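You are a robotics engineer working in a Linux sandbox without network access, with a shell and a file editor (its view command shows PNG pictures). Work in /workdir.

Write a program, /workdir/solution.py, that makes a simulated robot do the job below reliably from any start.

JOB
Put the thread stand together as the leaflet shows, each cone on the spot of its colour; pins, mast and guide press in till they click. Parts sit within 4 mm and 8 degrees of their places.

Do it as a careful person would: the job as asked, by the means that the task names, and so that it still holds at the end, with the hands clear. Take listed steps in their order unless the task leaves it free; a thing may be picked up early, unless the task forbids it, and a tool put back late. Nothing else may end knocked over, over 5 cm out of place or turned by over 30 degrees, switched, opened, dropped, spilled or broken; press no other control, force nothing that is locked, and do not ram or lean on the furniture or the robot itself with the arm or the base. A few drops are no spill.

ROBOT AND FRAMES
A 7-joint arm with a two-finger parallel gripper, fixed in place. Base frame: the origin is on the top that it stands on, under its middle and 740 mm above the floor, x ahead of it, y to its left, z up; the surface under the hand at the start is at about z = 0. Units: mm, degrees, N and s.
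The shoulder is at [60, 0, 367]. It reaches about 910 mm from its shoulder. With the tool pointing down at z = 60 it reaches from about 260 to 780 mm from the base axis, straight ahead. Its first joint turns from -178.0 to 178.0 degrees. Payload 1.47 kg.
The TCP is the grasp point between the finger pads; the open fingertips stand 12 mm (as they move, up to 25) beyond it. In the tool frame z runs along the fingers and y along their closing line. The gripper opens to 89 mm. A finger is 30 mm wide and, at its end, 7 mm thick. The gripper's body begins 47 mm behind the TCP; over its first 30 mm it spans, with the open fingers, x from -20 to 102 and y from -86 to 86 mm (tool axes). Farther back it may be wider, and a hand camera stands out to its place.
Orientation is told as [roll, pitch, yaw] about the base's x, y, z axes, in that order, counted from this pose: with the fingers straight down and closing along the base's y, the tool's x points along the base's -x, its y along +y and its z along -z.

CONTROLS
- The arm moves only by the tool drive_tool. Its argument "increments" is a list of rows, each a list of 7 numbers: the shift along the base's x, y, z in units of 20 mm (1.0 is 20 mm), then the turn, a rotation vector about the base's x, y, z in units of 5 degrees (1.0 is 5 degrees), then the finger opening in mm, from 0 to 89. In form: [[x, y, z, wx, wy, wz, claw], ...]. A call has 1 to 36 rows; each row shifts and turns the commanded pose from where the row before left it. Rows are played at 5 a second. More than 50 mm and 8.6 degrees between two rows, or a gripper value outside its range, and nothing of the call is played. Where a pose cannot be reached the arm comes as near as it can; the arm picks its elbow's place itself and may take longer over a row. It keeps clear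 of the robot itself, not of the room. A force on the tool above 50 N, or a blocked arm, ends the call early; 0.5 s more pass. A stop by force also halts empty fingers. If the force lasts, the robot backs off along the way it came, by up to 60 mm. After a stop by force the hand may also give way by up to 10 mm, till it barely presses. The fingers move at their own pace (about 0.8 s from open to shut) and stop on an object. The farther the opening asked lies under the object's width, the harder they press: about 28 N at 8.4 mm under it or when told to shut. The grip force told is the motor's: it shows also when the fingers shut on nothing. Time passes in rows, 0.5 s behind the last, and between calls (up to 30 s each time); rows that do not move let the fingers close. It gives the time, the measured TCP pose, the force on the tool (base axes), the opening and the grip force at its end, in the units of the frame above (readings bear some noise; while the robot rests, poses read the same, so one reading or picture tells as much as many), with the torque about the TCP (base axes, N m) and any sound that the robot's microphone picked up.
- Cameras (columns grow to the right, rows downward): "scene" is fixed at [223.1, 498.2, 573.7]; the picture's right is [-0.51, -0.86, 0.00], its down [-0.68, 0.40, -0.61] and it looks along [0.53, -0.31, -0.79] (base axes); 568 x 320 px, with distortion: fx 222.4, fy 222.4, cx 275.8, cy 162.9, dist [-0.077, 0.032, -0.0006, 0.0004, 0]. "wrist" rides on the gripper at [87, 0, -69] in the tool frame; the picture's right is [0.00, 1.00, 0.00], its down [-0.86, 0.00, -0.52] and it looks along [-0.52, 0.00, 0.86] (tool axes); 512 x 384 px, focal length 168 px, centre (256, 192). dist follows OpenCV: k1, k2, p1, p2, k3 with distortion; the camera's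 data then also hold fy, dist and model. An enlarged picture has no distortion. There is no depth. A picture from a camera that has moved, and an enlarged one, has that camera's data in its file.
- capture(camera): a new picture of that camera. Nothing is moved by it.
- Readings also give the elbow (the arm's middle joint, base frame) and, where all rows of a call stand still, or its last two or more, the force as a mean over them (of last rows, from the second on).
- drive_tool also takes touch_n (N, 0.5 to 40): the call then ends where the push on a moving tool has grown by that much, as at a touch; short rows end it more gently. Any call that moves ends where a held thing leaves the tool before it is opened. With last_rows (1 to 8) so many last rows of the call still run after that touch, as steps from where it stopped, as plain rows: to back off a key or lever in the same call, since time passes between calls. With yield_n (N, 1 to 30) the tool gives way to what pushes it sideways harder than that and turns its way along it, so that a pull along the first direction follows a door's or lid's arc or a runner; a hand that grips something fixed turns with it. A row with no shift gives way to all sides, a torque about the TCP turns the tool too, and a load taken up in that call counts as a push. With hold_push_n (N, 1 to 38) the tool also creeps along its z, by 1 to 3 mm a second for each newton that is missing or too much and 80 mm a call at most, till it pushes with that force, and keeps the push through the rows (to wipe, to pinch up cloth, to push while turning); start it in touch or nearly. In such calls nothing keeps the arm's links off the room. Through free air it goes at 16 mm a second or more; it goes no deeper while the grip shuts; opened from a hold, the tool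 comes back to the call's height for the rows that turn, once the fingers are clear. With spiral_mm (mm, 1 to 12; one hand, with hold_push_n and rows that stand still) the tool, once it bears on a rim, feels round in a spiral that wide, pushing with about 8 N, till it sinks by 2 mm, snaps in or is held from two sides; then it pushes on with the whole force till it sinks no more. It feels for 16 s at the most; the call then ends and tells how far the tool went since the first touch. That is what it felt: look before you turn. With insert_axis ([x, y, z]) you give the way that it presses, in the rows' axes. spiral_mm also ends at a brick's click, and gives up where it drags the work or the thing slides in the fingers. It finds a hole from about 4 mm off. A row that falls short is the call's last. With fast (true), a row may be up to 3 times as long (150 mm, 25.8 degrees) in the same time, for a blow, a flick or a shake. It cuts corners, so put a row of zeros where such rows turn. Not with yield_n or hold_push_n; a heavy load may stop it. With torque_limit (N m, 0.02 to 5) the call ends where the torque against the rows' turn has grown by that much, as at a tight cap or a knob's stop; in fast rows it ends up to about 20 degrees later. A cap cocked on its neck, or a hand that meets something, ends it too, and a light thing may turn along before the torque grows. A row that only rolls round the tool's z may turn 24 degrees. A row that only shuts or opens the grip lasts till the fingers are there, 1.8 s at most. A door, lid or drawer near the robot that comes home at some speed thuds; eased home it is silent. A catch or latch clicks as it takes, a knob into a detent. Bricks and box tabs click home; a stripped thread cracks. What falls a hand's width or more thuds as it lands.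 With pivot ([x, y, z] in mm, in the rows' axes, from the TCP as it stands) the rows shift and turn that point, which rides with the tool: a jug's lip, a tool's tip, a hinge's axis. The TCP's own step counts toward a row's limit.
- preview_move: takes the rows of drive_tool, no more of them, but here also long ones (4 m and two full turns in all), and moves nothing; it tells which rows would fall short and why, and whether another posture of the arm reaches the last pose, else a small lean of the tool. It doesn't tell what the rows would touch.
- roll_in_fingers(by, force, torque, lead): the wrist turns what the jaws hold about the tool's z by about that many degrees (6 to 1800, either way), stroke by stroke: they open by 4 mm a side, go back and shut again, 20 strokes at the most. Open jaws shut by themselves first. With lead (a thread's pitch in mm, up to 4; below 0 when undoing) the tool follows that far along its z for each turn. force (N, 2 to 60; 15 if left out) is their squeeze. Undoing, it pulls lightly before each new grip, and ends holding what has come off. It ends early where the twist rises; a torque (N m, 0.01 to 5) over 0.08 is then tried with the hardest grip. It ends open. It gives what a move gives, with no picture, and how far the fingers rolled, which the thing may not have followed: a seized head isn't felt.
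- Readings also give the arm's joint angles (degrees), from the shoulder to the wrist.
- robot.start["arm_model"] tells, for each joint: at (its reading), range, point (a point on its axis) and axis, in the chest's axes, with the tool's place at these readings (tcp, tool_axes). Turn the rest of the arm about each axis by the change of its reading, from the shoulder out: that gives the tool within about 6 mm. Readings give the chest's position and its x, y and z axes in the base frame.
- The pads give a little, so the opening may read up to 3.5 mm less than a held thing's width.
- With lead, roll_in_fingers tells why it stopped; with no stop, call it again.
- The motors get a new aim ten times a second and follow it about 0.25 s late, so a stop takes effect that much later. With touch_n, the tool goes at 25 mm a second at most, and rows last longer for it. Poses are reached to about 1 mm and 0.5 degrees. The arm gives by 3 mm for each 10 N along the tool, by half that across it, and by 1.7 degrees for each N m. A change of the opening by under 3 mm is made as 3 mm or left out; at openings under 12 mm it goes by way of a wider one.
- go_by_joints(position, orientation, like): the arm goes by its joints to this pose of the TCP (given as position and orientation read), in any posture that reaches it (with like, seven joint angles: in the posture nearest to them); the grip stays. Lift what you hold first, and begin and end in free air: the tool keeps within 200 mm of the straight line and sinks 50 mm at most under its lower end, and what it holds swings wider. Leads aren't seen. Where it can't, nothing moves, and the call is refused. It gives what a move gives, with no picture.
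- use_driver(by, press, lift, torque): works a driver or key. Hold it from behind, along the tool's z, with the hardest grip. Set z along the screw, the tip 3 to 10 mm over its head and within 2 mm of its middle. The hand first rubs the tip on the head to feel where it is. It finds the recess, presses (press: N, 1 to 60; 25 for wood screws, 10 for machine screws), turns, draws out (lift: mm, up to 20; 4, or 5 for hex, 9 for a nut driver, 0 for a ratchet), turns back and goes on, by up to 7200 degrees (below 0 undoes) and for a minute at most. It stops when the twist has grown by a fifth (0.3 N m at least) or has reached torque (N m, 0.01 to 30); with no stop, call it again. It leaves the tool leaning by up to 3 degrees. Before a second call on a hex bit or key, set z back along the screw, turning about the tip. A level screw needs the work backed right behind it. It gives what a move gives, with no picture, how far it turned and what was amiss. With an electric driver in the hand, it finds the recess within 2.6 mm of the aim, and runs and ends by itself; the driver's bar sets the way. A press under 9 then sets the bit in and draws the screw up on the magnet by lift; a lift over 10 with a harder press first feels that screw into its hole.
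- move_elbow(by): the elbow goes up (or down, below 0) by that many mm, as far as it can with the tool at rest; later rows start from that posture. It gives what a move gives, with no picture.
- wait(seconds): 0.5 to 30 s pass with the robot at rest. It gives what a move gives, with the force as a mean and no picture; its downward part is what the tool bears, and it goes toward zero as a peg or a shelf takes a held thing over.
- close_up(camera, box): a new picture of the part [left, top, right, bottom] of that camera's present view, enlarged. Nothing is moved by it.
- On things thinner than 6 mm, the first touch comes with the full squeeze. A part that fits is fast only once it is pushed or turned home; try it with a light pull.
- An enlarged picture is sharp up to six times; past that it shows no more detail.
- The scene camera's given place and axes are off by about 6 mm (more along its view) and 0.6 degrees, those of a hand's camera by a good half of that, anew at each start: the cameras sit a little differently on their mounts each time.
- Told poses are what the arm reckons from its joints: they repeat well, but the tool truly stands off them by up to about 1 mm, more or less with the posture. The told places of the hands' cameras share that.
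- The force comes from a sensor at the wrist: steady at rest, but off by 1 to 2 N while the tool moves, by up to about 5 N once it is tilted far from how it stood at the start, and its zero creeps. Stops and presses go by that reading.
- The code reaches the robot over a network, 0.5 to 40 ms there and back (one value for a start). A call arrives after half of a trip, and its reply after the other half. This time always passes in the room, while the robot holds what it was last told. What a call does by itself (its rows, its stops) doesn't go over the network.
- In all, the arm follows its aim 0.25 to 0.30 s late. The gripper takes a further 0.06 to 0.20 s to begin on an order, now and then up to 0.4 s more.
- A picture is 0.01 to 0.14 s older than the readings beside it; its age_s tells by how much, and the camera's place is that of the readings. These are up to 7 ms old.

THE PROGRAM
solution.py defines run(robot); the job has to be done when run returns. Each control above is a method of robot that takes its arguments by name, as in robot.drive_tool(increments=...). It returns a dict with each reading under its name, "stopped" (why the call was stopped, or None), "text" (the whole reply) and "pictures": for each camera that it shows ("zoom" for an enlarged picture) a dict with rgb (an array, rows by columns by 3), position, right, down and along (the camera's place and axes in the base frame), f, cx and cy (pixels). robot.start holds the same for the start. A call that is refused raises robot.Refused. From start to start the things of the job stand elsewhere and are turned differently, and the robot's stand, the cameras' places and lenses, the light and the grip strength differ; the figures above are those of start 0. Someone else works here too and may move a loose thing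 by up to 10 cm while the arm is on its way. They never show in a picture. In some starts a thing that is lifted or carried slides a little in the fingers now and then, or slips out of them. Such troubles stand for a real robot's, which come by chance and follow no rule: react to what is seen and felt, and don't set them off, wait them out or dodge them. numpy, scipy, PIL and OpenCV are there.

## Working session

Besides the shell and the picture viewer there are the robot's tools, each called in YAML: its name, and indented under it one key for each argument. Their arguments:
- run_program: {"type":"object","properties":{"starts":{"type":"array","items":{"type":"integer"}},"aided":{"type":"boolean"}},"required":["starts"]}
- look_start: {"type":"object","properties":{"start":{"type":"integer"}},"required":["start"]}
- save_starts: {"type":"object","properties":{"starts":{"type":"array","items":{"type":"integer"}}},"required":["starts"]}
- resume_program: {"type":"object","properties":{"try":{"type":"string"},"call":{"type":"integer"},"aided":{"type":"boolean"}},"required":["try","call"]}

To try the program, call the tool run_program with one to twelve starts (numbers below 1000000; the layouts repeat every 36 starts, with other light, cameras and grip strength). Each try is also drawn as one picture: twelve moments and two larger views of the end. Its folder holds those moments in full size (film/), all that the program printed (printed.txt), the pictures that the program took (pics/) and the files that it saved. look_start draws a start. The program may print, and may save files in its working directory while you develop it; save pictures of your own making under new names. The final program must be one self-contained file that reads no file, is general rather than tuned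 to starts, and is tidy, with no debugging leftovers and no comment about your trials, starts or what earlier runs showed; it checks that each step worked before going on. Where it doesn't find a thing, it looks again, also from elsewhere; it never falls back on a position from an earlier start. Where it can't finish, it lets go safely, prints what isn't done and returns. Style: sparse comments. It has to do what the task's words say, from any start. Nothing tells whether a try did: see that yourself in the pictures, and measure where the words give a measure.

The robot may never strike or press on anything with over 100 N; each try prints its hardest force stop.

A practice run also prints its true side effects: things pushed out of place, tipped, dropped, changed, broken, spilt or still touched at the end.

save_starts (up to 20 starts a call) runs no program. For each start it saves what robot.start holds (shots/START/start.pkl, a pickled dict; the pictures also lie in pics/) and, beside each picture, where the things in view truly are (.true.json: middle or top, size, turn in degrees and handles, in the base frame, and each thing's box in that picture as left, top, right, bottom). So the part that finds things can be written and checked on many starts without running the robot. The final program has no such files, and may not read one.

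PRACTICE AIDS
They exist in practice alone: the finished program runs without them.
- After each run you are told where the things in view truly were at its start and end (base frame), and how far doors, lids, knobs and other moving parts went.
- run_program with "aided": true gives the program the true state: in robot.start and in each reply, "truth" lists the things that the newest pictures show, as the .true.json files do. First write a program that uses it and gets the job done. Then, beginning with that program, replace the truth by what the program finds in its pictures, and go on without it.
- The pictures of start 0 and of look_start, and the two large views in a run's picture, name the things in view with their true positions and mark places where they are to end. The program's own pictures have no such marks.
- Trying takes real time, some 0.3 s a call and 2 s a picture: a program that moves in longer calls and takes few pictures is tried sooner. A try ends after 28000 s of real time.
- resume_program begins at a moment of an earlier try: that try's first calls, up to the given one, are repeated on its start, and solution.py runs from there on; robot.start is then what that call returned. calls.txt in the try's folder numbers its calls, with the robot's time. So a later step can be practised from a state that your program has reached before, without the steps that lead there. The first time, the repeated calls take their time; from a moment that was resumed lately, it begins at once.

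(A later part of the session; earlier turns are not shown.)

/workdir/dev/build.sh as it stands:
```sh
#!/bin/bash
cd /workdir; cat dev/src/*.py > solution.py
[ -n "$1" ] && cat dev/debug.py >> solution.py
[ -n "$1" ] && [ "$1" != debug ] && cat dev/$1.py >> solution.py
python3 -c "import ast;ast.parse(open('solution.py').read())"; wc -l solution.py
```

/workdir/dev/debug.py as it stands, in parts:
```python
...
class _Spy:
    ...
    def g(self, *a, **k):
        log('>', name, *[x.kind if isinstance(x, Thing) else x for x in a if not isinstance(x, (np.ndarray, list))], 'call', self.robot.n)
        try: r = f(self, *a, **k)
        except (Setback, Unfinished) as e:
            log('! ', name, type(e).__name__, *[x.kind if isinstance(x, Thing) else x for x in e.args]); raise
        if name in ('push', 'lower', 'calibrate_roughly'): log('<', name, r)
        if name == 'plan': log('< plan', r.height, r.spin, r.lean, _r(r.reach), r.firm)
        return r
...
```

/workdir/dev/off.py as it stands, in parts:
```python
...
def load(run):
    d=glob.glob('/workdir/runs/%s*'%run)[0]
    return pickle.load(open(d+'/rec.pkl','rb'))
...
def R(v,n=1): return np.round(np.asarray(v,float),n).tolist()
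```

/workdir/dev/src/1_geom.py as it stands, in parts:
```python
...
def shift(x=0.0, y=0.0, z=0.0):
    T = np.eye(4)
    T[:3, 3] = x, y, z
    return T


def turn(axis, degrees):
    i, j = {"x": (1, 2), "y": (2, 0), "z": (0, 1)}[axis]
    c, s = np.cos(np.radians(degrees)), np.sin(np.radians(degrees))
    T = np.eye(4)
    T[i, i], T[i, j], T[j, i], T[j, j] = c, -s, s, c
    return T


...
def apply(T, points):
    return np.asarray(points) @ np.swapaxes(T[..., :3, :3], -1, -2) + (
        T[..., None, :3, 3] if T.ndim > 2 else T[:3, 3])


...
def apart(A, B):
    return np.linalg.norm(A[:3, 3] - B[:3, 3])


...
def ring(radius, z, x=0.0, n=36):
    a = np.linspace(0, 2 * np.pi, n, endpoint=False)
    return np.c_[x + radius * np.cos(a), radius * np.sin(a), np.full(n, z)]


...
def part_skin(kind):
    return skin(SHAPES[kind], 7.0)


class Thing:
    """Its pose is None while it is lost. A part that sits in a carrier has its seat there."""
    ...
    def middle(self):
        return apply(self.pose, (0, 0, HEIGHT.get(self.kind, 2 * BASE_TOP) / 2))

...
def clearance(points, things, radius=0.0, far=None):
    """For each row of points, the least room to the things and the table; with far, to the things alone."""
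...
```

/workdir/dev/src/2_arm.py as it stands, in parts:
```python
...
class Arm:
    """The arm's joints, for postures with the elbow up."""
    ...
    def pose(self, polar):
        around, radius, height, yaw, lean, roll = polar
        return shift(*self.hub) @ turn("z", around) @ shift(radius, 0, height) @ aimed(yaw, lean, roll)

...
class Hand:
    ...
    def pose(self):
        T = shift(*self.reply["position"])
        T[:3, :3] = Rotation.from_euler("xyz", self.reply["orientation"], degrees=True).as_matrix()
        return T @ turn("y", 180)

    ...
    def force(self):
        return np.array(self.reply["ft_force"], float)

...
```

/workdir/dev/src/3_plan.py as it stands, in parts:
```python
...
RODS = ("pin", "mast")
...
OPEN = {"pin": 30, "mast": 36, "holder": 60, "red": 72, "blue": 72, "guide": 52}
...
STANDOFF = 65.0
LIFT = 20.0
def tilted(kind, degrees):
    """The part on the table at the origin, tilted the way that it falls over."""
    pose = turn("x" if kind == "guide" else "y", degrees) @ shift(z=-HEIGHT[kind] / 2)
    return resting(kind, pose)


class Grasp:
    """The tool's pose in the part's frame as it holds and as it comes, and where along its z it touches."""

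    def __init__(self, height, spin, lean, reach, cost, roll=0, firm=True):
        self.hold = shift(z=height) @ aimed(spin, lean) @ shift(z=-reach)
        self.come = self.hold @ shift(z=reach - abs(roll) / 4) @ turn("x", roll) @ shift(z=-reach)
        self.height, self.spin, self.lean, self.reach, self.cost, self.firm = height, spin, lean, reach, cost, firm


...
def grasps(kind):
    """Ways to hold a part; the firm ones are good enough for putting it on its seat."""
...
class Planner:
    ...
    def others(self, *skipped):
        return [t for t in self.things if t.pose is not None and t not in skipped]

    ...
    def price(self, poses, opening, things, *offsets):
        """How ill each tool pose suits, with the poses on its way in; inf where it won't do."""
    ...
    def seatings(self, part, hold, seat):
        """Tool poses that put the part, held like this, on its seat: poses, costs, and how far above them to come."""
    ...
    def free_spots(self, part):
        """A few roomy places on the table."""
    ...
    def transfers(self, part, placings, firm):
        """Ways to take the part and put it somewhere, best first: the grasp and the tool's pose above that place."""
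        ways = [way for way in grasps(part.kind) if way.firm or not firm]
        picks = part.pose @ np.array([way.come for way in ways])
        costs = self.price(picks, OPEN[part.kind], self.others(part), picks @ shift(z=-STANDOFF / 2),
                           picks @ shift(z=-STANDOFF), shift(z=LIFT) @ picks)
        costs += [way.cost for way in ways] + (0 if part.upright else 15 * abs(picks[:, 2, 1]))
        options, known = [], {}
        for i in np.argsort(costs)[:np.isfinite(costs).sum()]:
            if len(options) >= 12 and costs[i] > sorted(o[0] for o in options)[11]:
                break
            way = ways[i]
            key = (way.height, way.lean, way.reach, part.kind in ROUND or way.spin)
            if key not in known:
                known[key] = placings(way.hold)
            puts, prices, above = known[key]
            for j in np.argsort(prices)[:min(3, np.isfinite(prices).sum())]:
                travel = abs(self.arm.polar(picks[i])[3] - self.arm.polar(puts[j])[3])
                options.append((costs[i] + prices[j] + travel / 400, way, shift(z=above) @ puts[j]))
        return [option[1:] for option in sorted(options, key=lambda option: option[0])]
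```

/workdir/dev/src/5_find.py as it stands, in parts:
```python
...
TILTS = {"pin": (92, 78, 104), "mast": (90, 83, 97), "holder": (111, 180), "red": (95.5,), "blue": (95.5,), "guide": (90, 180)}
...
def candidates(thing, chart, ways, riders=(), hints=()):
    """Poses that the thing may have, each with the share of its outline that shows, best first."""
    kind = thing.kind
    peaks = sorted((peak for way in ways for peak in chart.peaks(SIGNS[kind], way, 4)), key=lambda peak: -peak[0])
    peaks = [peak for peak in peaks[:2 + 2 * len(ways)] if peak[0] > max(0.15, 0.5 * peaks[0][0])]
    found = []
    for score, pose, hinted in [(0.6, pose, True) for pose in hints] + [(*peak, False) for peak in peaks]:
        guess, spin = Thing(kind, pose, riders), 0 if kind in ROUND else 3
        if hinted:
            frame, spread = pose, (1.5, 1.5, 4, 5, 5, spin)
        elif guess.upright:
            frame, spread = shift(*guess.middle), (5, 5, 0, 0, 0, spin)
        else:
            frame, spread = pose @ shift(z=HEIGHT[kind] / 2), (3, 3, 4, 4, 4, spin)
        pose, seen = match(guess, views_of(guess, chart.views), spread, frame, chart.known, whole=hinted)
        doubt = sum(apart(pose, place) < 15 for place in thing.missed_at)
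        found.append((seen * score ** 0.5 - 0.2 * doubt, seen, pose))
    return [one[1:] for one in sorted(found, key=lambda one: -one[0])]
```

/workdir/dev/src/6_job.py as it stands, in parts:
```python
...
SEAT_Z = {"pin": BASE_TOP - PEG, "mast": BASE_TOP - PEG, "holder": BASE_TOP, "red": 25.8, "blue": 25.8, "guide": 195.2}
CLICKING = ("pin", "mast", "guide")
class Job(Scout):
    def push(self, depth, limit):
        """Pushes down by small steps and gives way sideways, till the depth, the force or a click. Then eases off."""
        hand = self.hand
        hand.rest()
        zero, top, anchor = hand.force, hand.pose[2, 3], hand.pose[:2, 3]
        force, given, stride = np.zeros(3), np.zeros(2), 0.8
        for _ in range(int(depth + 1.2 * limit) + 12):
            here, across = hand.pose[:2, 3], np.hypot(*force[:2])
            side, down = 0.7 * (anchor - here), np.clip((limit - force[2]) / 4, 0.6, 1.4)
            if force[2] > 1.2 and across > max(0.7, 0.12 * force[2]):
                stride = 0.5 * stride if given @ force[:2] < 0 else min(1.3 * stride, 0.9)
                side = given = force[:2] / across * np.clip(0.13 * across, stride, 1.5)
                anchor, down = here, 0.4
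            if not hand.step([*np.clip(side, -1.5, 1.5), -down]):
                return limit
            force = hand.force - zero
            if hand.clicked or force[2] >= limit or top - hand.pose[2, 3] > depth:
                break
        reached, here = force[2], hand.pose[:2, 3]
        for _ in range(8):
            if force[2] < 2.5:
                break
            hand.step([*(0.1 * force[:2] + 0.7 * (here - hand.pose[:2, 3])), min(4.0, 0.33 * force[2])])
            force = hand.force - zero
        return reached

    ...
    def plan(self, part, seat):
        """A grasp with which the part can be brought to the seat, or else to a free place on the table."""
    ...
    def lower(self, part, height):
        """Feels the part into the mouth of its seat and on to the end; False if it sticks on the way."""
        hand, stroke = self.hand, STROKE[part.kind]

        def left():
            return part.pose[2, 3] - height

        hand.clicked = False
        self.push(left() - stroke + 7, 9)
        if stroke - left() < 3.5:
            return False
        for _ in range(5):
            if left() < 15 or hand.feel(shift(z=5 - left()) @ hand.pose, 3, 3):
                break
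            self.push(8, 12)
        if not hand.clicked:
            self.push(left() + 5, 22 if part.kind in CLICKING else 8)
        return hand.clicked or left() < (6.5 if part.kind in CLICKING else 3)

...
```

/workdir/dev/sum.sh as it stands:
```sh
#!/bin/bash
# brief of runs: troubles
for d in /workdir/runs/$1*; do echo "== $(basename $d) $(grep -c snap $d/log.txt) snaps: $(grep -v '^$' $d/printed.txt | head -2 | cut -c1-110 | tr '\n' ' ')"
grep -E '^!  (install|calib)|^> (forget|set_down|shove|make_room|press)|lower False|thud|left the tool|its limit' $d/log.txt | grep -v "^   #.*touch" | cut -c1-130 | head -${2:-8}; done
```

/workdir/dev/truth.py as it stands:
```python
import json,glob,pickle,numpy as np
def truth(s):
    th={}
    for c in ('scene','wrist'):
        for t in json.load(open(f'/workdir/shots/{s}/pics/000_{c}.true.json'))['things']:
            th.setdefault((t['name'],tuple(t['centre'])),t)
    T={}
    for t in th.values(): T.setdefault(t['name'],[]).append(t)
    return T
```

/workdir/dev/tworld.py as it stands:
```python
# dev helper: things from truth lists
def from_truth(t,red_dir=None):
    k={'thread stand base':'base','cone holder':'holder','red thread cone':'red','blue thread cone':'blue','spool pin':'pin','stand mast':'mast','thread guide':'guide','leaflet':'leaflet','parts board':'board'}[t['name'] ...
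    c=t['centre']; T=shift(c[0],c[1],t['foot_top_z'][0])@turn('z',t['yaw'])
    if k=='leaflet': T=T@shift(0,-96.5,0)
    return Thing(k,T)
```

```bash
cd /workdir; export OMP_NUM_THREADS=1 OPENBLAS_NUM_THREADS=1
python3 - <<'E'
p='/workdir/dev/src/3_plan.py'; s=open(p).read()
s=s.replace("costs += [way.cost for way in ways] + (0 if part.upright else 15 * abs(picks[:, 2, 1]))","costs += np.array([way.cost for way in ways]) + (0 if part.upright else 15) * abs(picks[:, 2, 1])")
open(p,'w').write(s)
E
wc -l dev/src/*; grep -v '^   #' runs/012_start14/log.txt | cut -c1-150 | head -60
cat > dev/plantest.py <<'E'
# offline planner test: plantest.py mode starts ; mode: plain | fall:<kind> | move
import sys,time,pickle; sys.path.insert(0,'/workdir/dev')
from truth import truth
exec(open('/workdir/dev/off.py').read()); exec(open('/workdir/dev/tworld.py').read())
class FakeHand:
    held=None
    def possible(s,p): return True
def world(s):
    st=pickle.load(open(f'/workdir/shots/{s}/start.pkl','rb')); job=Job.__new__(Job); job.arm=Arm(st); job.hand=FakeHand()
    things=[from_truth(t) for L in truth(s).values() for t in L]
    K=lambda k:[t for t in things if t.kind==k]
    if not K('board'): things.append(Thing('board',K('mast')[0].pose@shift(-60,0,-9)))
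    if K('leaflet'): things.append(Thing('wall',K('leaflet')[0].pose))
    things.append(Thing('stand',np.eye(4)))
    for t in K('pin')+K('mast'): t.carrier=K('board')[0]
    job.things=things; job.base=K('base')[0]; job.planner=Planner(job.arm,things); job.hand.pose=job.arm.pose([0,330,400,90,0,0])
    job.planner.table=ConvexHull(np.vstack([apply(t.pose,part_skin(t.kind)) for t in things if t.kind not in('wall','stand')]+[ring(128,0)])[:,:2]).equations
    pins=sorted(K('pin'),key=lambda p:-apart(p.pose,K('mast')[0].pose))
    seq=[(pins[0],64),(pins[1],-64),(K('mast')[0],0)]+list(zip(K('holder'),(64,-64)))+[(K('red')[0],64),(K('blue')[0],-64),(K('guide')[0],0)]
    return job,seq
def tryplan(job,part,seat):
    try: g=job.plan(part,seat)
    except NoWay: return 'NONE'
    d=g.firm and np.isfinite(job.planner.seatings(part,g.hold,seat)[1]).any()
    return ('' if d else 'STAGE')+'%d/%d'%(g.lean,g.height)
if __name__=='__main__':
  mode=sys.argv[1]
  for s in map(int,sys.argv[2:]):
    job,seq=world(s); out=[]; t0=time.time(); rng=np.random.default_rng(s)
    for part,x in seq:
        seat=job.base.pose@shift(x,0,SEAT_Z[part.kind])
        if mode=='plain': out.append(part.kind[:2]+' '+tryplan(job,part,seat))
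        elif part.kind in mode.split(':')[1].split(','):
            p0=part.middle[:2]
            while True:
                if mode.startswith('fall'):
                    xy=p0+(seat[:2,3]-p0)*rng.random()+rng.normal(size=2)*50
                    part.pose=shift(*xy)@turn('z',rng.random()*360)@tilted(part.kind,TILTS[part.kind][0]*(rng.choice([1,-1]) if part.kind=='guide' else 1))
                else:
                    a=rng.random()*6.28; part.pose=shift(*(p0+rng.uniform(50,100)*np.array([np.cos(a),np.sin(a)])))@turn('z',rng.random()*360)
                room=clearance(apply(part.pose,part_skin(part.kind))[None],job.planner.others(part),0,99)[0]
                if room>(0 if mode.startswith('fall') else 10): break
            part.carrier=None; out.append('%s(%.0f) %s'%(part.kind[:2],room,tryplan(job,part,seat)))
        part.pose=seat; part.carrier=job.base
    print(s,' | '.join(out),f'{time.time()-t0:.0f}s',flush=True)
E
cat > dev/par.sh <<'E'
#!/bin/bash
# par.sh script mode : run over 36 layouts on two cores
export OMP_NUM_THREADS=1 OPENBLAS_NUM_THREADS=1
python3 $1 $2 $(seq 0 2 35) > /workdir/dev/o1.txt 2>&1 & python3 $1 $2 $(seq 1 2 35) > /workdir/dev/o2.txt 2>&1; wait; sort -n /workdir/dev/o1.txt /workdir/dev/o2.txt
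E
chmod +x dev/par.sh; dev/par.sh dev/plantest.py plain | sed 's/pi 0\/66 | pi 0\/66 | ma 0\/174 | //' | grep -E 'NONE|STAGE|Err|^(0|13|20) '
```

```text
  303 dev/src/1_geom.py
  177 dev/src/2_arm.py
  192 dev/src/3_plan.py
  256 dev/src/4_eye.py
  147 dev/src/5_find.py
  505 dev/src/6_job.py
 1580 total
> survey 340 380 90 call 3
> calibrate_roughly call 74
< calibrate_roughly True
 aud v13 n4 base seen 0.98 at [469.4, 29.5, 21.2] tilt 0 moved [0.0, 0.0, -0.0] [0.0, 0.0, 0.0] err [0.4, -1.5, 10.2] tilt 0 dyaw -0.1
> identify leaflet call 74
 fit v13 n6 leaflet seen 1.00 at [566.9, 169.1, 21.2] tilt 0 moved [-1.0, -3.8, 0.0] [0.0, 0.0, -0.1]
 fit v11 n3 leaflet seen 0.57 at [560.5, 464.9, 21.2] tilt 0 moved [-1.4, 2.8, 0.0] [0.0, 0.0, 0.7]
 fit v9 n6 leaflet seen 0.41 at [432.4, 305.5, 21.2] tilt 0 moved [-0.6, 0.7, 0.0] [0.0, 0.0, -1.4]
 fit v15 n3 leaflet seen 0.16 at [781.1, 178.9, 21.2] tilt 0 moved [0.5, -2.2, 0.0] [0.0, 0.0, 0.3]
> identify red call 74
 fit v15 n6 red seen 0.96 at [544.2, 113.6, 50.0] tilt 0 moved [10.2, 1.6, 0.0] [0.0, 0.0, 0.0] err [1.2, -2.4, 0.0] tilt 0 dyaw 
 fit v13 n4 red seen 0.09 at [560.7, 121.2, 50.0] tilt 0 moved [-12.3, 6.2, 0.0] [0.0, 0.0, 0.0] err [17.7, 5.2, 0.0] tilt 0 dyaw 
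> identify blue call 74
 fit v17 n5 blue seen 0.96 at [354.3, -207.2, 50.0] tilt 0 moved [9.3, -7.2, 0.0] [0.0, 0.0, 0.0] err [-0.7, -1.2, 0.0] tilt 0 dyaw 
> identify board call 74
 fit v5 n6 board seen 0.47 at [260.9, 269.2, 21.2] tilt 0 moved [1.9, 0.1, 0.0] [0.0, 0.0, 2.6]
 fit v29 n2 board seen 0.12 at [-158.0, -195.4, 21.2] tilt 0 moved [0.2, -4.9, 0.0] [0.0, 0.0, -0.6]
 fit v29 n2 board seen 0.15 at [-185.0, -160.0, 21.2] tilt 0 moved [1.5, 1.7, 0.0] [0.0, 0.0, 0.9]
 fit v25 n4 board seen 0.10 at [-85.9, -171.1, 21.2] tilt 0 moved [0.1, -0.4, 0.0] [0.0, 0.0, 1.8]
> identify holder call 74
 fit v13 n6 holder seen 0.96 at [354.0, -60.6, 22.5] tilt 0 moved [0.0, -1.6, 0.0] [0.0, 0.0, 0.0] err [0.0, -0.6, -0.5] tilt 0 dyaw 
 fit v7 n6 holder seen 0.95 at [330.3, 463.5, 22.5] tilt 0 moved [-2.7, -5.5, 0.0] [0.0, 0.0, 0.0] err [1.3, -1.5, -0.5] tilt 0 dyaw 
 fit v13 n6 holder seen 0.08 at [513.4, 60.0, 22.5] tilt 0 moved [-5.6, -7.0, 0.0] [0.0, 0.0, 0.0] err [159.4, 120.0, -0.5] tilt 0 dyaw 
 fit v19 n3 holder seen 0.09 at [759.3, -160.6, 22.5] tilt 0 moved [-5.7, 0.4, 0.0] [0.0, 0.0, 0.0] err [405.3, -100.6, -0.5] tilt 0 dyaw 
> identify holder call 74
 fit v7 n6 holder seen 0.95 at [330.3, 463.5, 22.5] tilt 0 moved [-2.7, -5.5, 0.0] [0.0, 0.0, 0.0] err [1.3, -1.5, -0.5] tilt 0 dyaw 
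 fit v13 n6 holder seen 0.08 at [513.4, 60.0, 22.5] tilt 0 moved [-5.6, -7.0, 0.0] [0.0, 0.0, 0.0] err [159.4, 120.0, -0.5] tilt 0 dyaw 
 fit v19 n3 holder seen 0.09 at [759.3, -160.6, 22.5] tilt 0 moved [-5.7, 0.4, 0.0] [0.0, 0.0, 0.0] err [405.3, -100.6, -0.5] tilt 0 dyaw 
 fit v13 n6 holder seen 0.09 at [558.2, 148.7, 22.5] tilt 0 moved [3.2, -2.3, 0.0] [0.0, 0.0, 0.0] err [204.2, 208.7, -0.5] tilt 0 dyaw 
> identify guide call 74
 fit v19 n3 guide seen 0.96 at [770.0, -161.6, 11.0] tilt 0 moved [-1.0, -0.6, 0.0] [0.0, 0.0, -0.8] err [-1.0, -2.6, 0.0] tilt 0 dyaw -0.2
> calibrate_closely call 74
 fit v38 n3 base seen 0.99 at [469.5, 32.1, 21.2] tilt 0 moved [0.0, -0.0, -0.0] [0.0, 0.0, 0.0] err [0.5, 1.1, 10.2] tilt 0 dyaw 0.3
> install pin call 88
> take pin call 88
> plan pin call 89
Traceback (most recent call last):
  File "solution.py", line 1639, in run
    try: job.run()
         ~~~~~~~^^
  File "solution.py", line 1569, in run
    self.accomplish(*steps[0])
    ~~~~~~~~~~~~~~~^^^^^^^^^^^
  File "solution.py", line 1545, in accomplish
    return self.install(part, shift(x, 0, SEAT_Z[part.kind]))
           ~~~~~~~~~~~~^^^^^^^^^^^^^^^^^^^^^^^^^^^^^^^^^^^^^^
  File "solution.py", line 1628, in g
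    try: r = f(self, *a, **k)
             ~^^^^^^^^^^^^^^^
  File "solution.py", line 1526, in install
    self.take(part, seat)
    ~~~~~~~~~^^^^^^^^^^^^
  File "solution.py", line 1628, in g
    try: r = f(self, *a, **k)
             ~^^^^^^^^^^^^^^^
  File "solution.py", line 1384, in take
    grasp, planned = self.plan(part, seat), part.pose
                     ~~~~~~~~~^^^^^^^^^^^^
  File "solution.py", line 1628, in g
    try: r = f(self, *a, **k)
0 pi -10/66 | pi -10/66 | ma 0/174 | ho -30/29 | ho -30/29 | re -10/68 | bl -10/68 | gu 0/12 9s
13 pi 0/66 | pi -10/66 | ma 0/174 | ho -30/29 | ho -30/29 | re -10/68 | bl -20/68 | gu 0/12 8s
20 pi 0/66 | pi -10/66 | ma 0/174 | ho -30/29 | ho -30/29 | re -20/68 | bl -10/68 | gu 0/12 8s
```

```bash
cd /workdir; export OMP_NUM_THREADS=1 OPENBLAS_NUM_THREADS=1
sed -i 's/shift(\*guess.middle), (5, 5, 0, 0, 0, spin)/shift(*guess.middle), (8, 8, 0, 0, 0, spin)/' dev/src/5_find.py; dev/build.sh debug
dev/par.sh dev/plantest.py fall:pin,mast | cut -c1-120
```

```text
1642 solution.py
0 pi(24) 70/60 | pi(1) -70/60 | ma(1) STAGE-110/180 6s
1 pi(32) 70/60 | pi(5) STAGE-100/60 | ma(17) STAGE-100/105 2s
2 pi(10) 80/75 | pi(9) STAGE-110/75 | ma(1) STAGE-110/180 3s
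3 pi(32) NONE | pi(9) NONE | ma(3) -80/130 2s
4 pi(9) 80/60 | pi(0) STAGE-120/75 | ma(5) -90/155 3s
5 pi(30) 80/60 | pi(17) -70/75 | ma(15) -70/130 5s
6 pi(13) NONE | pi(7) NONE | ma(3) STAGE-110/105 1s
7 pi(22) 80/60 | pi(29) 80/60 | ma(2) 70/105 14s
8 pi(1) STAGE-100/75 | pi(2) STAGE-110/60 | ma(18) -80/105 2s
9 pi(15) 80/32 | pi(6) 80/60 | ma(1) STAGE80/55 2s
10 pi(11) 80/60 | pi(23) 80/45 | ma(17) STAGE80/130 4s
11 pi(5) NONE | pi(36) STAGE-120/45 | ma(1) STAGE-110/130 2s
12 pi(13) NONE | pi(11) STAGE-130/32 | ma(1) 80/155 2s
13 pi(14) -70/75 | pi(2) NONE | ma(12) STAGE70/80 2s
14 pi(22) 80/75 | pi(22) STAGE-110/60 | ma(8) -70/130 4s
15 pi(4) STAGE-100/60 | pi(20) 80/60 | ma(2) -50/105 3s
16 pi(1) NONE | pi(1) 80/45 | ma(7) NONE 1s
17 pi(0) 70/60 | pi(30) 90/60 | ma(29) -90/155 3s
18 pi(5) 80/45 | pi(23) STAGE-110/60 | ma(4) 60/180 3s
19 pi(26) -70/60 | pi(30) -70/60 | ma(8) STAGE70/80 3s
20 pi(3) NONE | pi(36) 80/60 | ma(18) 70/130 3s
21 pi(12) 80/60 | pi(23) 80/60 | ma(23) STAGE-100/105 4s
22 pi(12) 70/45 | pi(13) STAGE-110/85 | ma(13) -50/180 4s
23 pi(7) 80/60 | pi(7) STAGE-110/85 | ma(0) -80/180 2s
24 pi(20) STAGE-120/60 | pi(3) NONE | ma(20) 50/105 2s
25 pi(13) 80/45 | pi(9) -70/60 | ma(11) NONE 3s
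26 pi(1) NONE | pi(25) 70/75 | ma(18) 50/130 2s
27 pi(20) STAGE-110/85 | pi(3) NONE | ma(4) STAGE-110/180 2s
28 pi(16) 80/60 | pi(44) 90/60 | ma(8) -70/105 4s
29 pi(10) 80/60 | pi(25) -70/60 | ma(9) STAGE-110/130 3s
30 pi(32) STAGE-100/32 | pi(9) -70/60 | ma(26) STAGE90/105 3s
31 pi(28) STAGE-80/75 | pi(34) 80/60 | ma(18) -70/105 4s
32 pi(20) STAGE-100/85 | pi(21) 80/75 | ma(1) -80/105 2s
33 pi(8) 70/75 | pi(5) STAGE-90/60 | ma(2) 70/105 4s
34 pi(96) STAGE-100/60 | pi(5) 80/60 | ma(6) 50/105 4s
35 pi(12) -70/60 | pi(2) 90/60 | ma(8) STAGE90/105 4s
```

run_program:
  starts: [14,13]
  aided: true

```text
start 14: the program ran to its end; ended at 959 s after 1093 calls; force stops 0; side effects: none; picture: runs/013_start14/film.png
truly, at the start (base frame, mm): thread stand base middle [469.0, 31.0, 11.0], turned -44.0 degrees; cone holder middle [354.0, -60.0, 23.0], turned 8.0 degrees; red thread cone middle [543.0, 116.0, 50.0], turned 122.0 degrees; cone holder middle [329.0, 465.0, 23.0], turned 122.0 degrees; blue thread cone middle [355.0, -206.0, 50.0], turned -35.0 degrees; spool pin middle [222.0, 317.0, 57.0], turned -51.0 degrees; spool pin middle [260.0, 270.0, 57.0], turned -51.0 degrees; stand mast middle [298.0, 223.0, 111.0], turned -51.0 degrees; thread guide middle [771.0, -159.0, 11.0], turned 31.0 degrees; parts board middle [260.0, 270.0, 11.0], turned -51.0 degrees; leaflet middle [635.0, 239.0, 133.0], turned -45.0 degrees
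truly, at the end (base frame, mm): thread stand base middle [469.0, 31.0, 11.0], turned -44.0 degrees; cone holder middle [423.0, 75.0, 44.0], turned 76.0 degrees; red thread cone middle [423.0, 75.0, 76.0], turned 93.0 degrees; cone holder middle [515.0, -13.0, 44.0], turned 56.0 degrees; blue thread cone middle [515.0, -14.0, 76.0], turned 4.0 degrees; spool pin middle [515.0, -13.0, 56.0], turned -106.0 degrees; stand mast middle [469.0, 31.0, 110.0], turned -44.0 degrees; thread guide middle [469.0, 31.0, 206.0], turned -44.0 degrees; leaflet middle [635.0, 239.0, 133.0], turned -45.0 degrees
The thread stand is together.

start 13: the program ran to its end; ended at 617 s after 623 calls; force stops 0; side effects: none; picture: runs/013_start13/film.png
truly, at the start (base frame, mm): thread stand base middle [297.0, -15.0, 11.0], turned 50.0 degrees; cone holder middle [180.0, 108.0, 23.0], turned 9.0 degrees; red thread cone middle [578.0, -5.0, 50.0], turned 173.0 degrees; cone holder middle [136.0, 219.0, 23.0], turned 168.0 degrees; blue thread cone middle [385.0, 183.0, 50.0], turned 7.0 degrees; spool pin middle [222.0, 352.0, 57.0], turned -51.0 degrees; spool pin middle [259.0, 305.0, 57.0], turned -51.0 degrees; stand mast middle [297.0, 259.0, 111.0], turned -51.0 degrees; thread guide middle [456.0, -157.0, 11.0], turned 132.0 degrees
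truly, at the end (base frame, mm): thread stand base middle [297.0, -15.0, 11.0], turned 50.0 degrees; cone holder middle [255.0, -63.0, 44.0], turned -62.0 degrees; red thread cone middle [255.0, -63.0, 76.0], turned 155.0 degrees; cone holder middle [338.0, 34.0, 44.0], turned 106.0 degrees; blue thread cone middle [338.0, 34.0, 76.0], turned 12.0 degrees; spool pin middle [338.0, 34.0, 56.0], turned -99.0 degrees; stand mast middle [297.0, -15.0, 110.0], turned -131.0 degrees; thread guide middle [297.0, -15.0, 206.0], turned -131.0 degrees; leaflet middle [566.0, 237.0, 133.0], turned -44.0 degrees
The thread stand is together.
```

```bash
cd /workdir; dev/sum.sh 013 14; grep -E '^ aud' runs/013*/log.txt | awk '{print $5,$7}' | sort -k2 -n | head -8 | tr '\n' ';'; echo; grep -c '^ aud' runs/013*/log.txt; grep -v '^   #' runs/013_start14/log.txt | awk '/forget/{c++} c>=1' | grep -v '^ aud\|push' | cut -c1-170 | head -50
```

```text
== 013_start13 4 snaps: The thread stand is together. 
== 013_start14 4 snaps: The thread stand is together. 
< lower False
< lower False
< lower False
< lower False
< lower False
< lower False
< lower False
!  install Setback it does not go on
< lower False
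< lower False
< lower False
< lower False
< lower False
< lower False
blue 0.53;blue 0.56;red 0.56;blue 0.62;blue 0.68;holder 0.68;base 0.69;guide 0.72;
runs/013_start13/log.txt:49
runs/013_start14/log.txt:45
```

```bash
cd /workdir; grep -v '^   #' runs/013_start14/log.txt | grep -v '^ aud\|push' | awk '/install pin/{c++} c>=1' | cut -c1-170 | awk '/lower False/{n++} {a[NR]=$0} n==1&&!f{f=NR} END{for(i=f-16;i<f+14;i++)print a[i]}'; grep -n 'install\|lower' runs/013_start14/log.txt | cut -c1-60 | tr '\n' ';' | cut -c1-1500
```

```text
> release call 149
> inspect pin call 151
 fit v47 n1 base seen 1.00 at [469.4, 32.1, 21.2] tilt 0 moved [0.1, 0.3, 0.0] [0.0, 0.0, 0.0] err [0.4, 1.1, 10.2] tilt 0 dyaw 0.3
 fit v48 n1 pin seen 0.72 at [422.1, 76.3, 58.3] tilt 1 moved [-0.2, -0.0, 2.2] [-0.1, -1.0, -0.0] err [1.1, 1.3, 2.3] tilt 2 dyaw 
> install pin call 155
> take pin call 155
> plan pin call 156
< plan 66 130 -10 6.0 True
 fit v50 n1 pin seen 0.94 at [259.9, 270.5, 56.5] tilt 0 moved [-1.5, 1.3, 0.0] [0.0, 0.0, 0.0] err [-0.1, 0.5, -0.5] tilt 0 dyaw 
 fit v51 n1 pin seen 0.92 at [260.1, 270.5, 56.5] tilt 0 moved [0.2, -0.0, 0.0] [0.0, 0.0, 0.0] err [0.1, 0.5, -0.5] tilt 0 dyaw 
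> put call 178
 fit v53 n1 base seen 0.99 at [469.3, 32.1, 21.2] tilt 0 moved [-0.1, 0.1, 0.0] [0.0, 0.0, -0.1] err [0.3, 1.1, 10.2] tilt 0 dyaw 0.2
 fit v54 n1 pin seen 0.62 at [515.6, -12.1, 109.3] tilt 0 moved [-0.1, 0.2, 0.5] [0.1, 0.0, 0.0] err [0.6, 0.9, 0.3] tilt 0 dyaw 
 fit v55 n1 base seen 0.99 at [469.2, 32.0, 21.2] tilt 0 moved [-0.1, -0.1, 0.0] [0.0, 0.0, -0.0] err [0.2, 1.0, 10.2] tilt 0 dyaw 0.2
 fit v56 n1 pin seen 0.97 at [515.6, -12.3, 77.1] tilt 0 moved [0.0, -0.0, 0.5] [0.1, -0.0, 0.0] err [0.6, 0.7, 1.1] tilt 0 dyaw 
> lower pin 8.7 call 190
< lower False
 fit v57 n1 pin seen 0.96 at [513.9, -11.7, 72.0] tilt 0 moved [1.0, 0.3, 0.5] [0.3, -0.8, 0.0] err [0.9, 1.3, 1.0] tilt 1 dyaw 
> lower pin 8.7 call 213
< lower False
 fit v58 n1 pin seen 0.95 at [514.3, -12.5, 71.5] tilt 1 moved [0.5, -0.0, 0.5] [0.1, -0.3, 0.0] err [0.3, 0.5, 0.5] tilt 1 dyaw 
> lower pin 8.7 call 237
< lower False
 fit v59 n1 pin seen 0.93 at [515.3, -12.2, 73.0] tilt 0 moved [1.1, 0.3, 0.9] [0.3, -0.8, -0.0] err [0.3, 0.8, 1.0] tilt 1 dyaw 
> lower pin 8.7 call 260
< lower False
 fit v60 n1 pin seen 0.97 at [515.3, -12.9, 72.0] tilt 0 moved [1.2, 0.4, 0.8] [0.3, -0.9, 0.0] err [1.3, 1.1, 1.0] tilt 0 dyaw 
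> lower pin 8.7 call 280
< lower False
 fit v61 n1 pin seen 0.96 at [514.4, -11.3, 71.8] tilt 0 moved [1.4, 0.5, 0.8] [0.4, -1.1, -0.0] err [0.4, 0.7, 0.8] tilt 1 dyaw 
57:> install pin call 86;85:> lower pin 8.7 call 118;119:< lower True;126:> install pin call 155;158:> lower pin 8.7 call 190;177:< lower False;183:> lower pin 8.7 call 213;205:< lower False;209:> lower pin 8.7 call 237;230:< lower False;234:> lower pin 8.7 call 260;252:< lower False;256:> lower pin 8.7 call 280;276:< lower False;282:> lower pin 8.7 call 304;294:< lower False;298:> lower pin 8.7 call 318;312:< lower False;317:!  install Setback it does not go on;318:> install pin call 334;332:> lower pin 8.7 call 351;350:< lower False;356:> lower pin 8.7 call 373;376:< lower False;382:> lower pin 8.7 call 397;400:< lower False;406:> lower pin 8.7 call 419;426:< lower False;432:> lower pin 8.7 call 443;452:< lower False;456:> lower pin 8.7 call 465;472:< lower False;478:> lower pin 8.7 call 485;491:< lower False;496:!  install Setback it does not go on;497:> install pin call 500;510:> lower pin 8.7 call 516;530:< lower False;536:> lower pin 8.7 call 540;559:< lower False;563:> lower pin 8.7 call 565;584:< lower False;588:> lower pin 8.7 call 588;634:< lower True;641:> install mast call 637;679:> lower mast 8.7 call 675;710:< lower True;717:> install holder call 709;744:> lower holder 21.2 call 741;778:< lower True;785:> install holder call 777;819:> lower holder 21.2 call 813;854:< lower True;861:> install red call 850;893:> lower red 25.8 call 885;919:< lower True;926:> install blue call 914;955:> lower blue 25.8 call 948;981:< lower True;988:> install guide call 977;1017:> l
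```

```bash
cd /workdir; sed -n '150,182p;283,294p;588,634p' runs/013_start14/log.txt | cut -c1-120 | sed 's/drive //; s/   #/#/'
```

```text
 fit v53 n1 base seen 0.99 at [469.3, 32.1, 21.2] tilt 0 moved [-0.1, 0.1, 0.0] [0.0, 0.0, -0.1] err [0.3, 1.1, 10.2] ti
 fit v54 n1 pin seen 0.62 at [515.6, -12.1, 109.3] tilt 0 moved [-0.1, 0.2, 0.5] [0.1, 0.0, 0.0] err [0.6, 0.9, 0.3] til
#183 9 [516.6, -11.9, 100.8] F [-0.1, 0.2, -0.3] w 10.0 27.4 
 fit v55 n1 base seen 0.99 at [469.2, 32.0, 21.2] tilt 0 moved [-0.1, -0.1, 0.0] [0.0, 0.0, -0.0] err [0.2, 1.0, 10.2] t
 fit v56 n1 pin seen 0.97 at [515.6, -12.3, 77.1] tilt 0 moved [0.0, -0.0, 0.5] [0.1, -0.0, 0.0] err [0.6, 0.7, 1.1] til
#188 1 [516.4, -12.2, 98.0] F [0.1, 0.3, -0.6] w 10.0 28.2 
#189 1 [516.4, -11.1, 96.4] F [0.0, 0.0, -0.6] w 10.0 28.1 
#190 1 [516.4, -12.2, 96.1] F [0.1, 0.4, -0.6] w 10.0 28.1 
> lower pin 8.7 call 190
> push 10.450008668509401 9 call 190
#192 1 [516.6, -12.2, 95.1] F [0.0, -0.3, -0.6] w 10.0 28.2 
#193 1 [516.5, -12.2, 93.9] F [0.1, -0.1, -0.4] w 10.0 27.9 
#194 1 [516.7, -12.2, 92.9] F [-0.1, -0.1, -0.3] w 10.0 27.7 
#195 1 [516.3, -12.3, 91.4] F [0.3, 0.0, -0.5] w 10.0 28.1 
#196 1 [516.3, -12.0, 90.8] F [-0.2, -0.3, 1.9] w 10.0 28.3 
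#197 1 [516.4, -12.1, 90.1] F [-0.8, -0.5, 3.9] w 10.0 27.5 
#198 1 [516.3, -12.1, 90.0] F [-0.4, 0.1, 4.6] w 10.0 28.0 
#199 1 [516.3, -12.1, 89.6] F [-0.8, 0.3, 5.8] w 10.0 27.7 
#200 1 [516.2, -11.7, 89.2] F [-1.1, -0.6, 6.5] w 10.0 27.8 
#201 1 [516.0, -11.8, 89.2] F [0.1, -0.5, 5.7] w 10.0 27.9 
#202 1 [516.0, -11.8, 89.0] F [-0.4, -0.5, 7.6] w 10.0 27.7 
#203 1 [516.0, -11.8, 89.0] F [-0.3, -0.4, 7.5] w 10.0 28.1 
#204 1 [516.0, -11.8, 88.5] F [-0.5, -0.5, 9.1] w 10.0 27.8 
#205 1 [515.8, -11.9, 89.0] F [1.6, -0.7, 2.5] w 10.0 27.9 
#206 1 [515.8, -11.8, 89.3] F [1.8, -1.0, 2.5] w 10.0 27.5 
#207 1 [515.9, -12.0, 90.1] F [2.5, 0.0, 1.4] w 10.0 28.1 
< push 9.5
< lower False
#208 2 [514.4, -11.3, 95.7] F [-0.2, -0.2, -0.8] w 10.0 28.2 
 fit v57 n1 pin seen 0.96 at [513.9, -11.7, 72.0] tilt 0 moved [1.0, 0.3, 0.5] [0.3, -0.8, 0.0] err [0.9, 1.3, 1.0] tilt
#211 1 [518.4, -11.4, 96.5] F [0.2, 0.0, -0.5] w 10.0 28.0 
#212 1 [517.4, -11.6, 96.3] F [0.1, 0.1, -0.4] w 10.0 27.9 
#213 1 [518.5, -11.2, 97.1] F [0.0, 0.0, -0.9] w 10.0 27.5 
> push 11.4606736101092 9 call 304
#306 1 [519.8, -11.2, 95.5] F [0.3, 0.5, -0.8] w 10.0 28.5 
#307 1 [520.0, -11.0, 94.2] F [0.3, 0.3, -0.8] w 10.0 27.7 
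#308 1 [520.7, -10.7, 92.7] F [0.2, 0.1, -0.9] w 10.0 27.8 
#309 1 [520.6, -10.7, 92.7] F [-0.1, 0.6, 3.5] w 10.0 27.9 
#310 1 [520.7, -10.7, 92.7] F [-0.7, 0.7, 5.8] w 10.0 28.1 
#311 1 [520.4, -10.5, 92.6] F [1.5, 0.3, 4.2] w 10.0 27.8 
#312 1 [520.5, -10.7, 92.6] F [0.7, 0.8, 4.2] w 10.0 28.0 
#313 1 [520.9, -10.5, 92.6] F [-1.8, -0.3, 8.0] w 10.0 28.2 
#314 1 [517.9, -10.7, 91.4] F [-0.3, 0.1, -0.8] w 10.0 27.5 
< push 9.0
< lower False
> lower pin 8.7 call 588
> push 11.67055235877729 9 call 588
#590 1 [515.9, -10.7, 94.7] F [-0.1, 0.9, -1.1] w 10.0 28.0 
#591 1 [515.8, -10.8, 93.2] F [0.1, 0.7, -1.0] w 10.0 28.0 
#592 1 [515.3, -9.8, 91.4] F [-0.1, 0.2, -1.0] w 10.0 27.7 
#593 1 [516.1, -11.2, 90.5] F [0.1, 0.1, -0.8] w 10.0 28.3 
#594 1 [516.5, -11.2, 90.1] F [-0.2, -2.1, 2.6] w 10.0 28.0 
#595 1 [516.4, -11.3, 89.7] F [0.2, -1.2, 2.6] w 10.0 28.0 
#596 1 [516.6, -11.5, 89.6] F [-0.6, -0.6, 2.3] w 10.0 28.0 
#597 1 [516.4, -12.0, 89.1] F [-0.5, 1.1, 3.5] w 10.0 27.6 
#598 1 [516.4, -11.9, 89.0] F [-0.5, 0.4, 4.1] w 10.0 27.6 
#599 1 [516.5, -12.0, 88.5] F [-1.2, 0.2, 6.5] w 10.0 27.7 
#600 1 [516.3, -12.1, 88.5] F [-0.5, 0.8, 5.4] w 10.0 28.1 
#601 1 [516.5, -11.9, 87.8] F [-1.4, 0.4, 7.6] w 10.0 28.2 
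#602 1 [516.4, -11.9, 87.8] F [-1.3, 0.8, 8.0] w 10.0 28.2 
#603 1 [516.4, -11.9, 87.8] F [-1.2, 0.6, 8.0] w 10.0 27.8 
#604 1 [516.2, -12.1, 85.4] F [0.2, 0.7, 4.8] w 10.0 27.7 
#605 1 [516.2, -12.1, 85.4] F [-0.4, 0.9, 5.2] w 10.0 27.5 
#606 1 [516.3, -12.1, 85.2] F [-0.8, 0.5, 7.3] w 10.0 27.6 
#607 1 [516.6, -12.0, 85.0] F [-2.2, 0.4, 8.4] w 10.0 27.3 
#608 1 [516.0, -12.1, 85.0] F [2.2, 1.3, 1.1] w 10.0 27.7 
< push 9.3
> push 10.965239436537633 22 call 608
#610 1 [516.2, -12.1, 85.0] F [0.5, 0.7, 4.0] w 10.0 27.5 
#611 1 [516.1, -12.2, 85.0] F [0.7, 1.3, 5.9] w 10.0 27.8 
#612 1 [515.7, -12.1, 85.0] F [2.9, 0.6, 4.3] w 10.0 28.0 
#613 1 [515.7, -12.2, 85.0] F [2.1, 1.6, 6.9] w 10.0 27.3 
#614 1 [515.7, -12.1, 85.0] F [1.1, 0.7, 9.0] w 10.0 27.9 
#615 1 [515.7, -12.1, 84.9] F [1.4, 0.9, 8.8] w 10.0 27.8 
#616 1 [515.9, -12.4, 84.7] F [0.1, 1.5, 10.6] w 10.0 28.0 
#617 1 [515.6, -12.3, 84.7] F [1.6, 0.9, 10.7] w 10.0 27.3 
#618 1 [515.9, -12.4, 84.3] F [-1.0, 1.5, 13.2] w 10.0 28.1 
#619 1 [515.7, -12.3, 84.3] F [0.1, 1.0, 13.2] w 10.0 27.7 
#620 1 [515.7, -12.3, 84.2] F [-0.1, 0.8, 15.6] w 10.0 28.3 
#621 1 [515.4, -12.4, 84.2] F [0.9, 1.6, 14.6] w 10.0 28.1 
#622 1 [515.4, -12.4, 83.9] F [0.2, 1.3, 16.7] w 10.0 28.0 
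#623 1 [515.4, -12.4, 83.5] F [1.8, 1.8, 15.5] w 10.0 28.4 
#624 1 [515.5, -12.5, 83.2] F [-0.3, 2.0, 20.4] w 10.0 27.8 
#625 1 [515.4, -12.3, 83.1] F [-0.1, 1.2, 20.5] w 10.0 28.4 
#626 1 [515.1, -12.4, 83.1] F [1.5, 1.1, 19.6] w 10.0 27.8 
#627 1 [515.1, -12.4, 83.1] F [0.7, 1.4, 22.0] w 10.0 27.5 
#628 1 [515.1, -12.4, 83.0] F [0.7, 1.2, 21.9] w 10.0 28.0 
#629 1 [515.1, -12.4, 79.2] F [2.8, 0.9, 15.2] w 10.0 28.3 heard: snap
#630 1 [514.9, -12.3, 79.2] F [6.6, 0.6, 5.6] w 10.0 27.5 
#631 1 [514.6, -12.3, 79.3] F [7.3, 0.5, 3.1] w 10.0 28.0 
< push 14.2
< lower True
```

```bash
cd /workdir; export OMP_NUM_THREADS=1 OPENBLAS_NUM_THREADS=1
python3 - <<'E'
p='/workdir/dev/src/6_job.py'; s=open(p).read()
s=s.replace('''        """Pushes down by small steps and gives way sideways, till the depth, the force or a click. Then eases off."""''','''        """Pushes down by small steps, giving way sideways, till the depth, the force or a click.

        Then it eases off. Returns how deep it got.
        """''')
s=s.replace("                return limit\n","                break\n")
s=s.replace("reached, here = force[2], hand.pose[:2, 3]","reached, here = top - hand.pose[2, 3], hand.pose[:2, 3]")
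s=s.replace('''        hand.clicked = False
        self.push(left() - stroke + 7, 9)
        if stroke - left() < 3.5:
            return False
''','''        hand.clicked, gap = False, left() - stroke
        if self.push(gap + 7, 9) < gap + (1.5 if part.kind in CLICKING else 3.5):
            return False
''')
open(p,'w').write(s)
p='/workdir/dev/plantest.py'; s=open(p).read()
s=s.replace("    except NoWay: return 'NONE'\n","""    except NoWay:
        P=job.planner; ways=grasps(part.kind); picks=part.pose@np.array([w.come for w in ways])
        c=P.price(picks,OPEN[part.kind],P.others(part),picks@shift(z=-STANDOFF/2),picks@shift(z=-STANDOFF),shift(z=LIFT)@picks)
        c0=P.price(picks,OPEN[part.kind],[])
        who=[t.kind for t in P.others(part) if np.isfinite(P.price(picks,OPEN[part.kind],P.others(part,t),picks@shift(z=-STANDOFF))).any()] if not np.isfinite(c).any() else ''
        return 'NONE[at %s picks %d/%d lay %d %s]'%(R(part.middle[:2],0),np.isfinite(c).sum(),np.isfinite(c0).sum(),len(P.transfers(part,partial(P.layings,part,spots=P.free_spots(part)),False)),who)
""")
open(p,'w').write(s)
E
dev/par.sh dev/plantest.py fall:pin,mast | grep -o '[a-z]*([0-9]*) NONE[^|]*' | cut -c1-120
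```

```text
pi(32) NONE[at [93.0, 193.0] picks 0/28 lay 0 ['stand']] 
pi(9) NONE[at [239.0, 21.0] picks 0/34 lay 0 ['mast']] 
pi(13) NONE[at [403.0, 89.0] picks 0/76 lay 0 ['base']] 
pi(7) NONE[at [137.0, 206.0] picks 0/15 lay 0 ['board', 'stand']] 
pi(5) NONE[at [342.0, 112.0] picks 0/37 lay 0 ['board']] 
pi(13) NONE[at [497.0, 31.0] picks 0/82 lay 0 ['base']] 
pi(2) NONE[at [333.0, 246.0] picks 0/22 lay 0 ['board']] 
pi(1) NONE[at [414.0, 193.0] picks 0/84 lay 0 ['board']] 
ma(7) NONE[at [288.0, 200.0] picks 0/137 lay 0 ['board']] 3s
pi(3) NONE[at [381.0, 88.0] picks 0/26 lay 0 ['mast']] 
pi(3) NONE[at [156.0, -66.0] picks 0/31 lay 0 []] 
ma(11) NONE[at [347.0, 89.0] picks 0/51 lay 0 ['base']] 3s
pi(1) NONE[at [144.0, 38.0] picks 0/44 lay 0 ['stand']] 
pi(3) NONE[at [450.0, -23.0] picks 0/44 lay 0 ['base']] 
```

```bash
cd /workdir; export OMP_NUM_THREADS=1 OPENBLAS_NUM_THREADS=1
python3 - <<'E'
import re
p='/workdir/dev/src/3_plan.py'; s=open(p).read()
s=s.replace('''class Grasp:''','''def opening_for(part):
    """A lying rod is come at with the fingers nearly shut."""
    return OPEN[part.kind] - (10 if part.kind in RODS and not part.upright else 0)


class Grasp:''')
s=s.replace("costs = self.price(picks, OPEN[part.kind]","costs = self.price(picks, opening_for(part)")
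open(p,'w').write(s)
p='/workdir/dev/src/6_job.py'; s=open(p).read()
s=s.replace("OPEN[part.kind]","opening_for(part)")
open(p,'w').write(s)
E
sed -i 's/OPEN\[part.kind\]/opening_for(part)/g' dev/plantest.py; dev/build.sh debug
```

```text
1649 solution.py
```

run_program:
  starts: [33,8,9,6]
  aided: true

```text
start 33: the program ran to its end; ended at 669 s after 696 calls; force stops 0; side effects: none; picture: runs/014_start33/film.png
truly, at the start (base frame, mm): thread stand base middle [516.0, -48.0, 11.0], turned -110.0 degrees; cone holder middle [334.0, 40.0, 23.0], turned 32.0 degrees; red thread cone middle [736.0, -150.0, 50.0], turned 92.0 degrees; cone holder middle [253.0, 137.0, 23.0], turned 33.0 degrees; blue thread cone middle [790.0, 25.0, 50.0], turned -13.0 degrees; spool pin middle [328.0, 261.0, 57.0], turned -42.0 degrees; spool pin middle [373.0, 221.0, 57.0], turned -42.0 degrees; stand mast middle [417.0, 180.0, 111.0], turned -42.0 degrees; thread guide middle [443.0, -264.0, 11.0], turned 152.0 degrees; leaflet middle [581.0, 247.0, 133.0], turned -43.0 degrees; parts board middle [373.0, 221.0, 11.0], turned -42.0 degrees
truly, at the end (base frame, mm): thread stand base middle [516.0, -48.0, 11.0], turned -110.0 degrees; cone holder middle [494.0, -108.0, 44.0], turned -11.0 degrees; red thread cone middle [538.0, 12.0, 76.0], turned -146.0 degrees; cone holder middle [538.0, 12.0, 44.0], turned 2.0 degrees; blue thread cone middle [494.0, -107.0, 76.0], turned -26.0 degrees; spool pin middle [538.0, 12.0, 56.0], turned -102.0 degrees; stand mast middle [516.0, -48.0, 110.0], turned -110.0 degrees; thread guide middle [516.0, -48.0, 206.0], turned -110.0 degrees; leaflet middle [581.0, 247.0, 133.0], turned -43.0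 degrees
The thread stand is together.

start 8: the program ran to its end; ended at 730 s after 735 calls; force stops 0; side effects: none; picture: runs/014_start8/film.png
truly, at the start (base frame, mm): thread stand base middle [289.0, -82.0, 11.0], turned -120.0 degrees; cone holder middle [232.0, 441.0, 23.0], turned -8.0 degrees; red thread cone middle [425.0, 110.0, 50.0], turned 55.0 degrees; cone holder middle [176.0, 92.0, 23.0], turned 66.0 degrees; blue thread cone middle [552.0, -74.0, 50.0], turned 59.0 degrees; spool pin middle [240.0, 279.0, 57.0], turned -42.0 degrees; spool pin middle [285.0, 240.0, 57.0], turned -42.0 degrees; stand mast middle [330.0, 200.0, 111.0], turned -42.0 degrees; thread guide middle [440.0, -230.0, 11.0], turned -131.0 degrees; leaflet middle [575.0, 234.0, 133.0], turned -43.0 degrees
truly, at the end (base frame, mm): thread stand base middle [289.0, -82.0, 11.0], turned -120.0 degrees; cone holder middle [321.0, -27.0, 44.0], turned -86.0 degrees; red thread cone middle [320.0, -27.0, 76.0], turned 32.0 degrees; cone holder middle [256.0, -137.0, 44.0], turned -9.0 degrees; blue thread cone middle [255.0, -137.0, 76.0], turned 22.0 degrees; spool pin middle [321.0, -27.0, 56.0], turned -169.0 degrees; stand mast middle [289.0, -82.0, 110.0], turned -120.0 degrees; thread guide middle [289.0, -82.0, 206.0], turned -120.0 degrees
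The thread stand is together.

start 9: the program ran to its end; ended at 597 s after 625 calls; force stops 0; side effects: none; picture: runs/014_start9/film.png
truly, at the start (base frame, mm): thread stand base middle [438.0, -150.0, 11.0], turned 48.0 degrees; cone holder middle [291.0, 23.0, 23.0], turned -173.0 degrees; red thread cone middle [625.0, -48.0, 50.0], turned 18.0 degrees; cone holder middle [361.0, -55.0, 23.0], turned -137.0 degrees; blue thread cone middle [499.0, 21.0, 50.0], turned 44.0 degrees; spool pin middle [364.0, 218.0, 57.0], turned -46.0 degrees; spool pin middle [406.0, 175.0, 57.0], turned -46.0 degrees; stand mast middle [448.0, 132.0, 111.0], turned -46.0 degrees; thread guide middle [630.0, -231.0, 11.0], turned -134.0 degrees; parts board middle [406.0, 175.0, 11.0], turned -46.0 degrees; leaflet middle [649.0, 159.0, 133.0], turned -46.0 degrees
truly, at the end (base frame, mm): thread stand base middle [438.0, -150.0, 11.0], turned 48.0 degrees; cone holder middle [480.0, -103.0, 44.0], turned 175.0 degrees; red thread cone middle [392.0, -197.0, 76.0], turned -9.0 degrees; cone holder middle [394.0, -197.0, 44.0], turned -158.0 degrees; blue thread cone middle [479.0, -102.0, 76.0], turned -73.0 degrees; spool pin middle [481.0, -103.0, 57.0], turned -87.0 degrees; stand mast middle [438.0, -150.0, 110.0], turned -132.0 degrees; thread guide middle [438.0, -150.0, 206.0], turned -132.0 degrees
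The thread stand is together.

start 6: the program ran to its end; ended at 764 s after 793 calls; force stops 0; side effects: none; picture: runs/014_start6/film.png
truly, at the start (base frame, mm): thread stand base middle [368.0, 17.0, 11.0], turned -49.0 degrees; cone holder middle [455.0, 101.0, 23.0], turned -122.0 degrees; red thread cone middle [717.0, -129.0, 50.0], turned -160.0 degrees; cone holder middle [172.0, 35.0, 23.0], turned -54.0 degrees; blue thread cone middle [571.0, -67.0, 50.0], turned -102.0 degrees; spool pin middle [155.0, 300.0, 57.0], turned -55.0 degrees; spool pin middle [189.0, 250.0, 57.0], turned -55.0 degrees; stand mast middle [223.0, 201.0, 111.0], turned -55.0 degrees; thread guide middle [322.0, -207.0, 11.0], turned 121.0 degrees
truly, at the end (base frame, mm): thread stand base middle [368.0, 17.0, 11.0], turned -49.0 degrees; cone holder middle [325.0, 66.0, 44.0], turned -51.0 degrees; red thread cone middle [324.0, 65.0, 76.0], turned -126.0 degrees; cone holder middle [409.0, -31.0, 44.0], turned -73.0 degrees; blue thread cone middle [408.0, -31.0, 76.0], turned -99.0 degrees; spool pin middle [409.0, -31.0, 56.0], turned -123.0 degrees; stand mast middle [368.0, 17.0, 110.0], turned -49.0 degrees; thread guide middle [368.0, 17.0, 206.0], turned 131.0 degrees; leaflet middle [538.0, 258.0, 133.0], turned -43.0 degrees; parts board middle [189.0, 250.0, 11.0], turned -55.0 degrees
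The thread stand is together.
```

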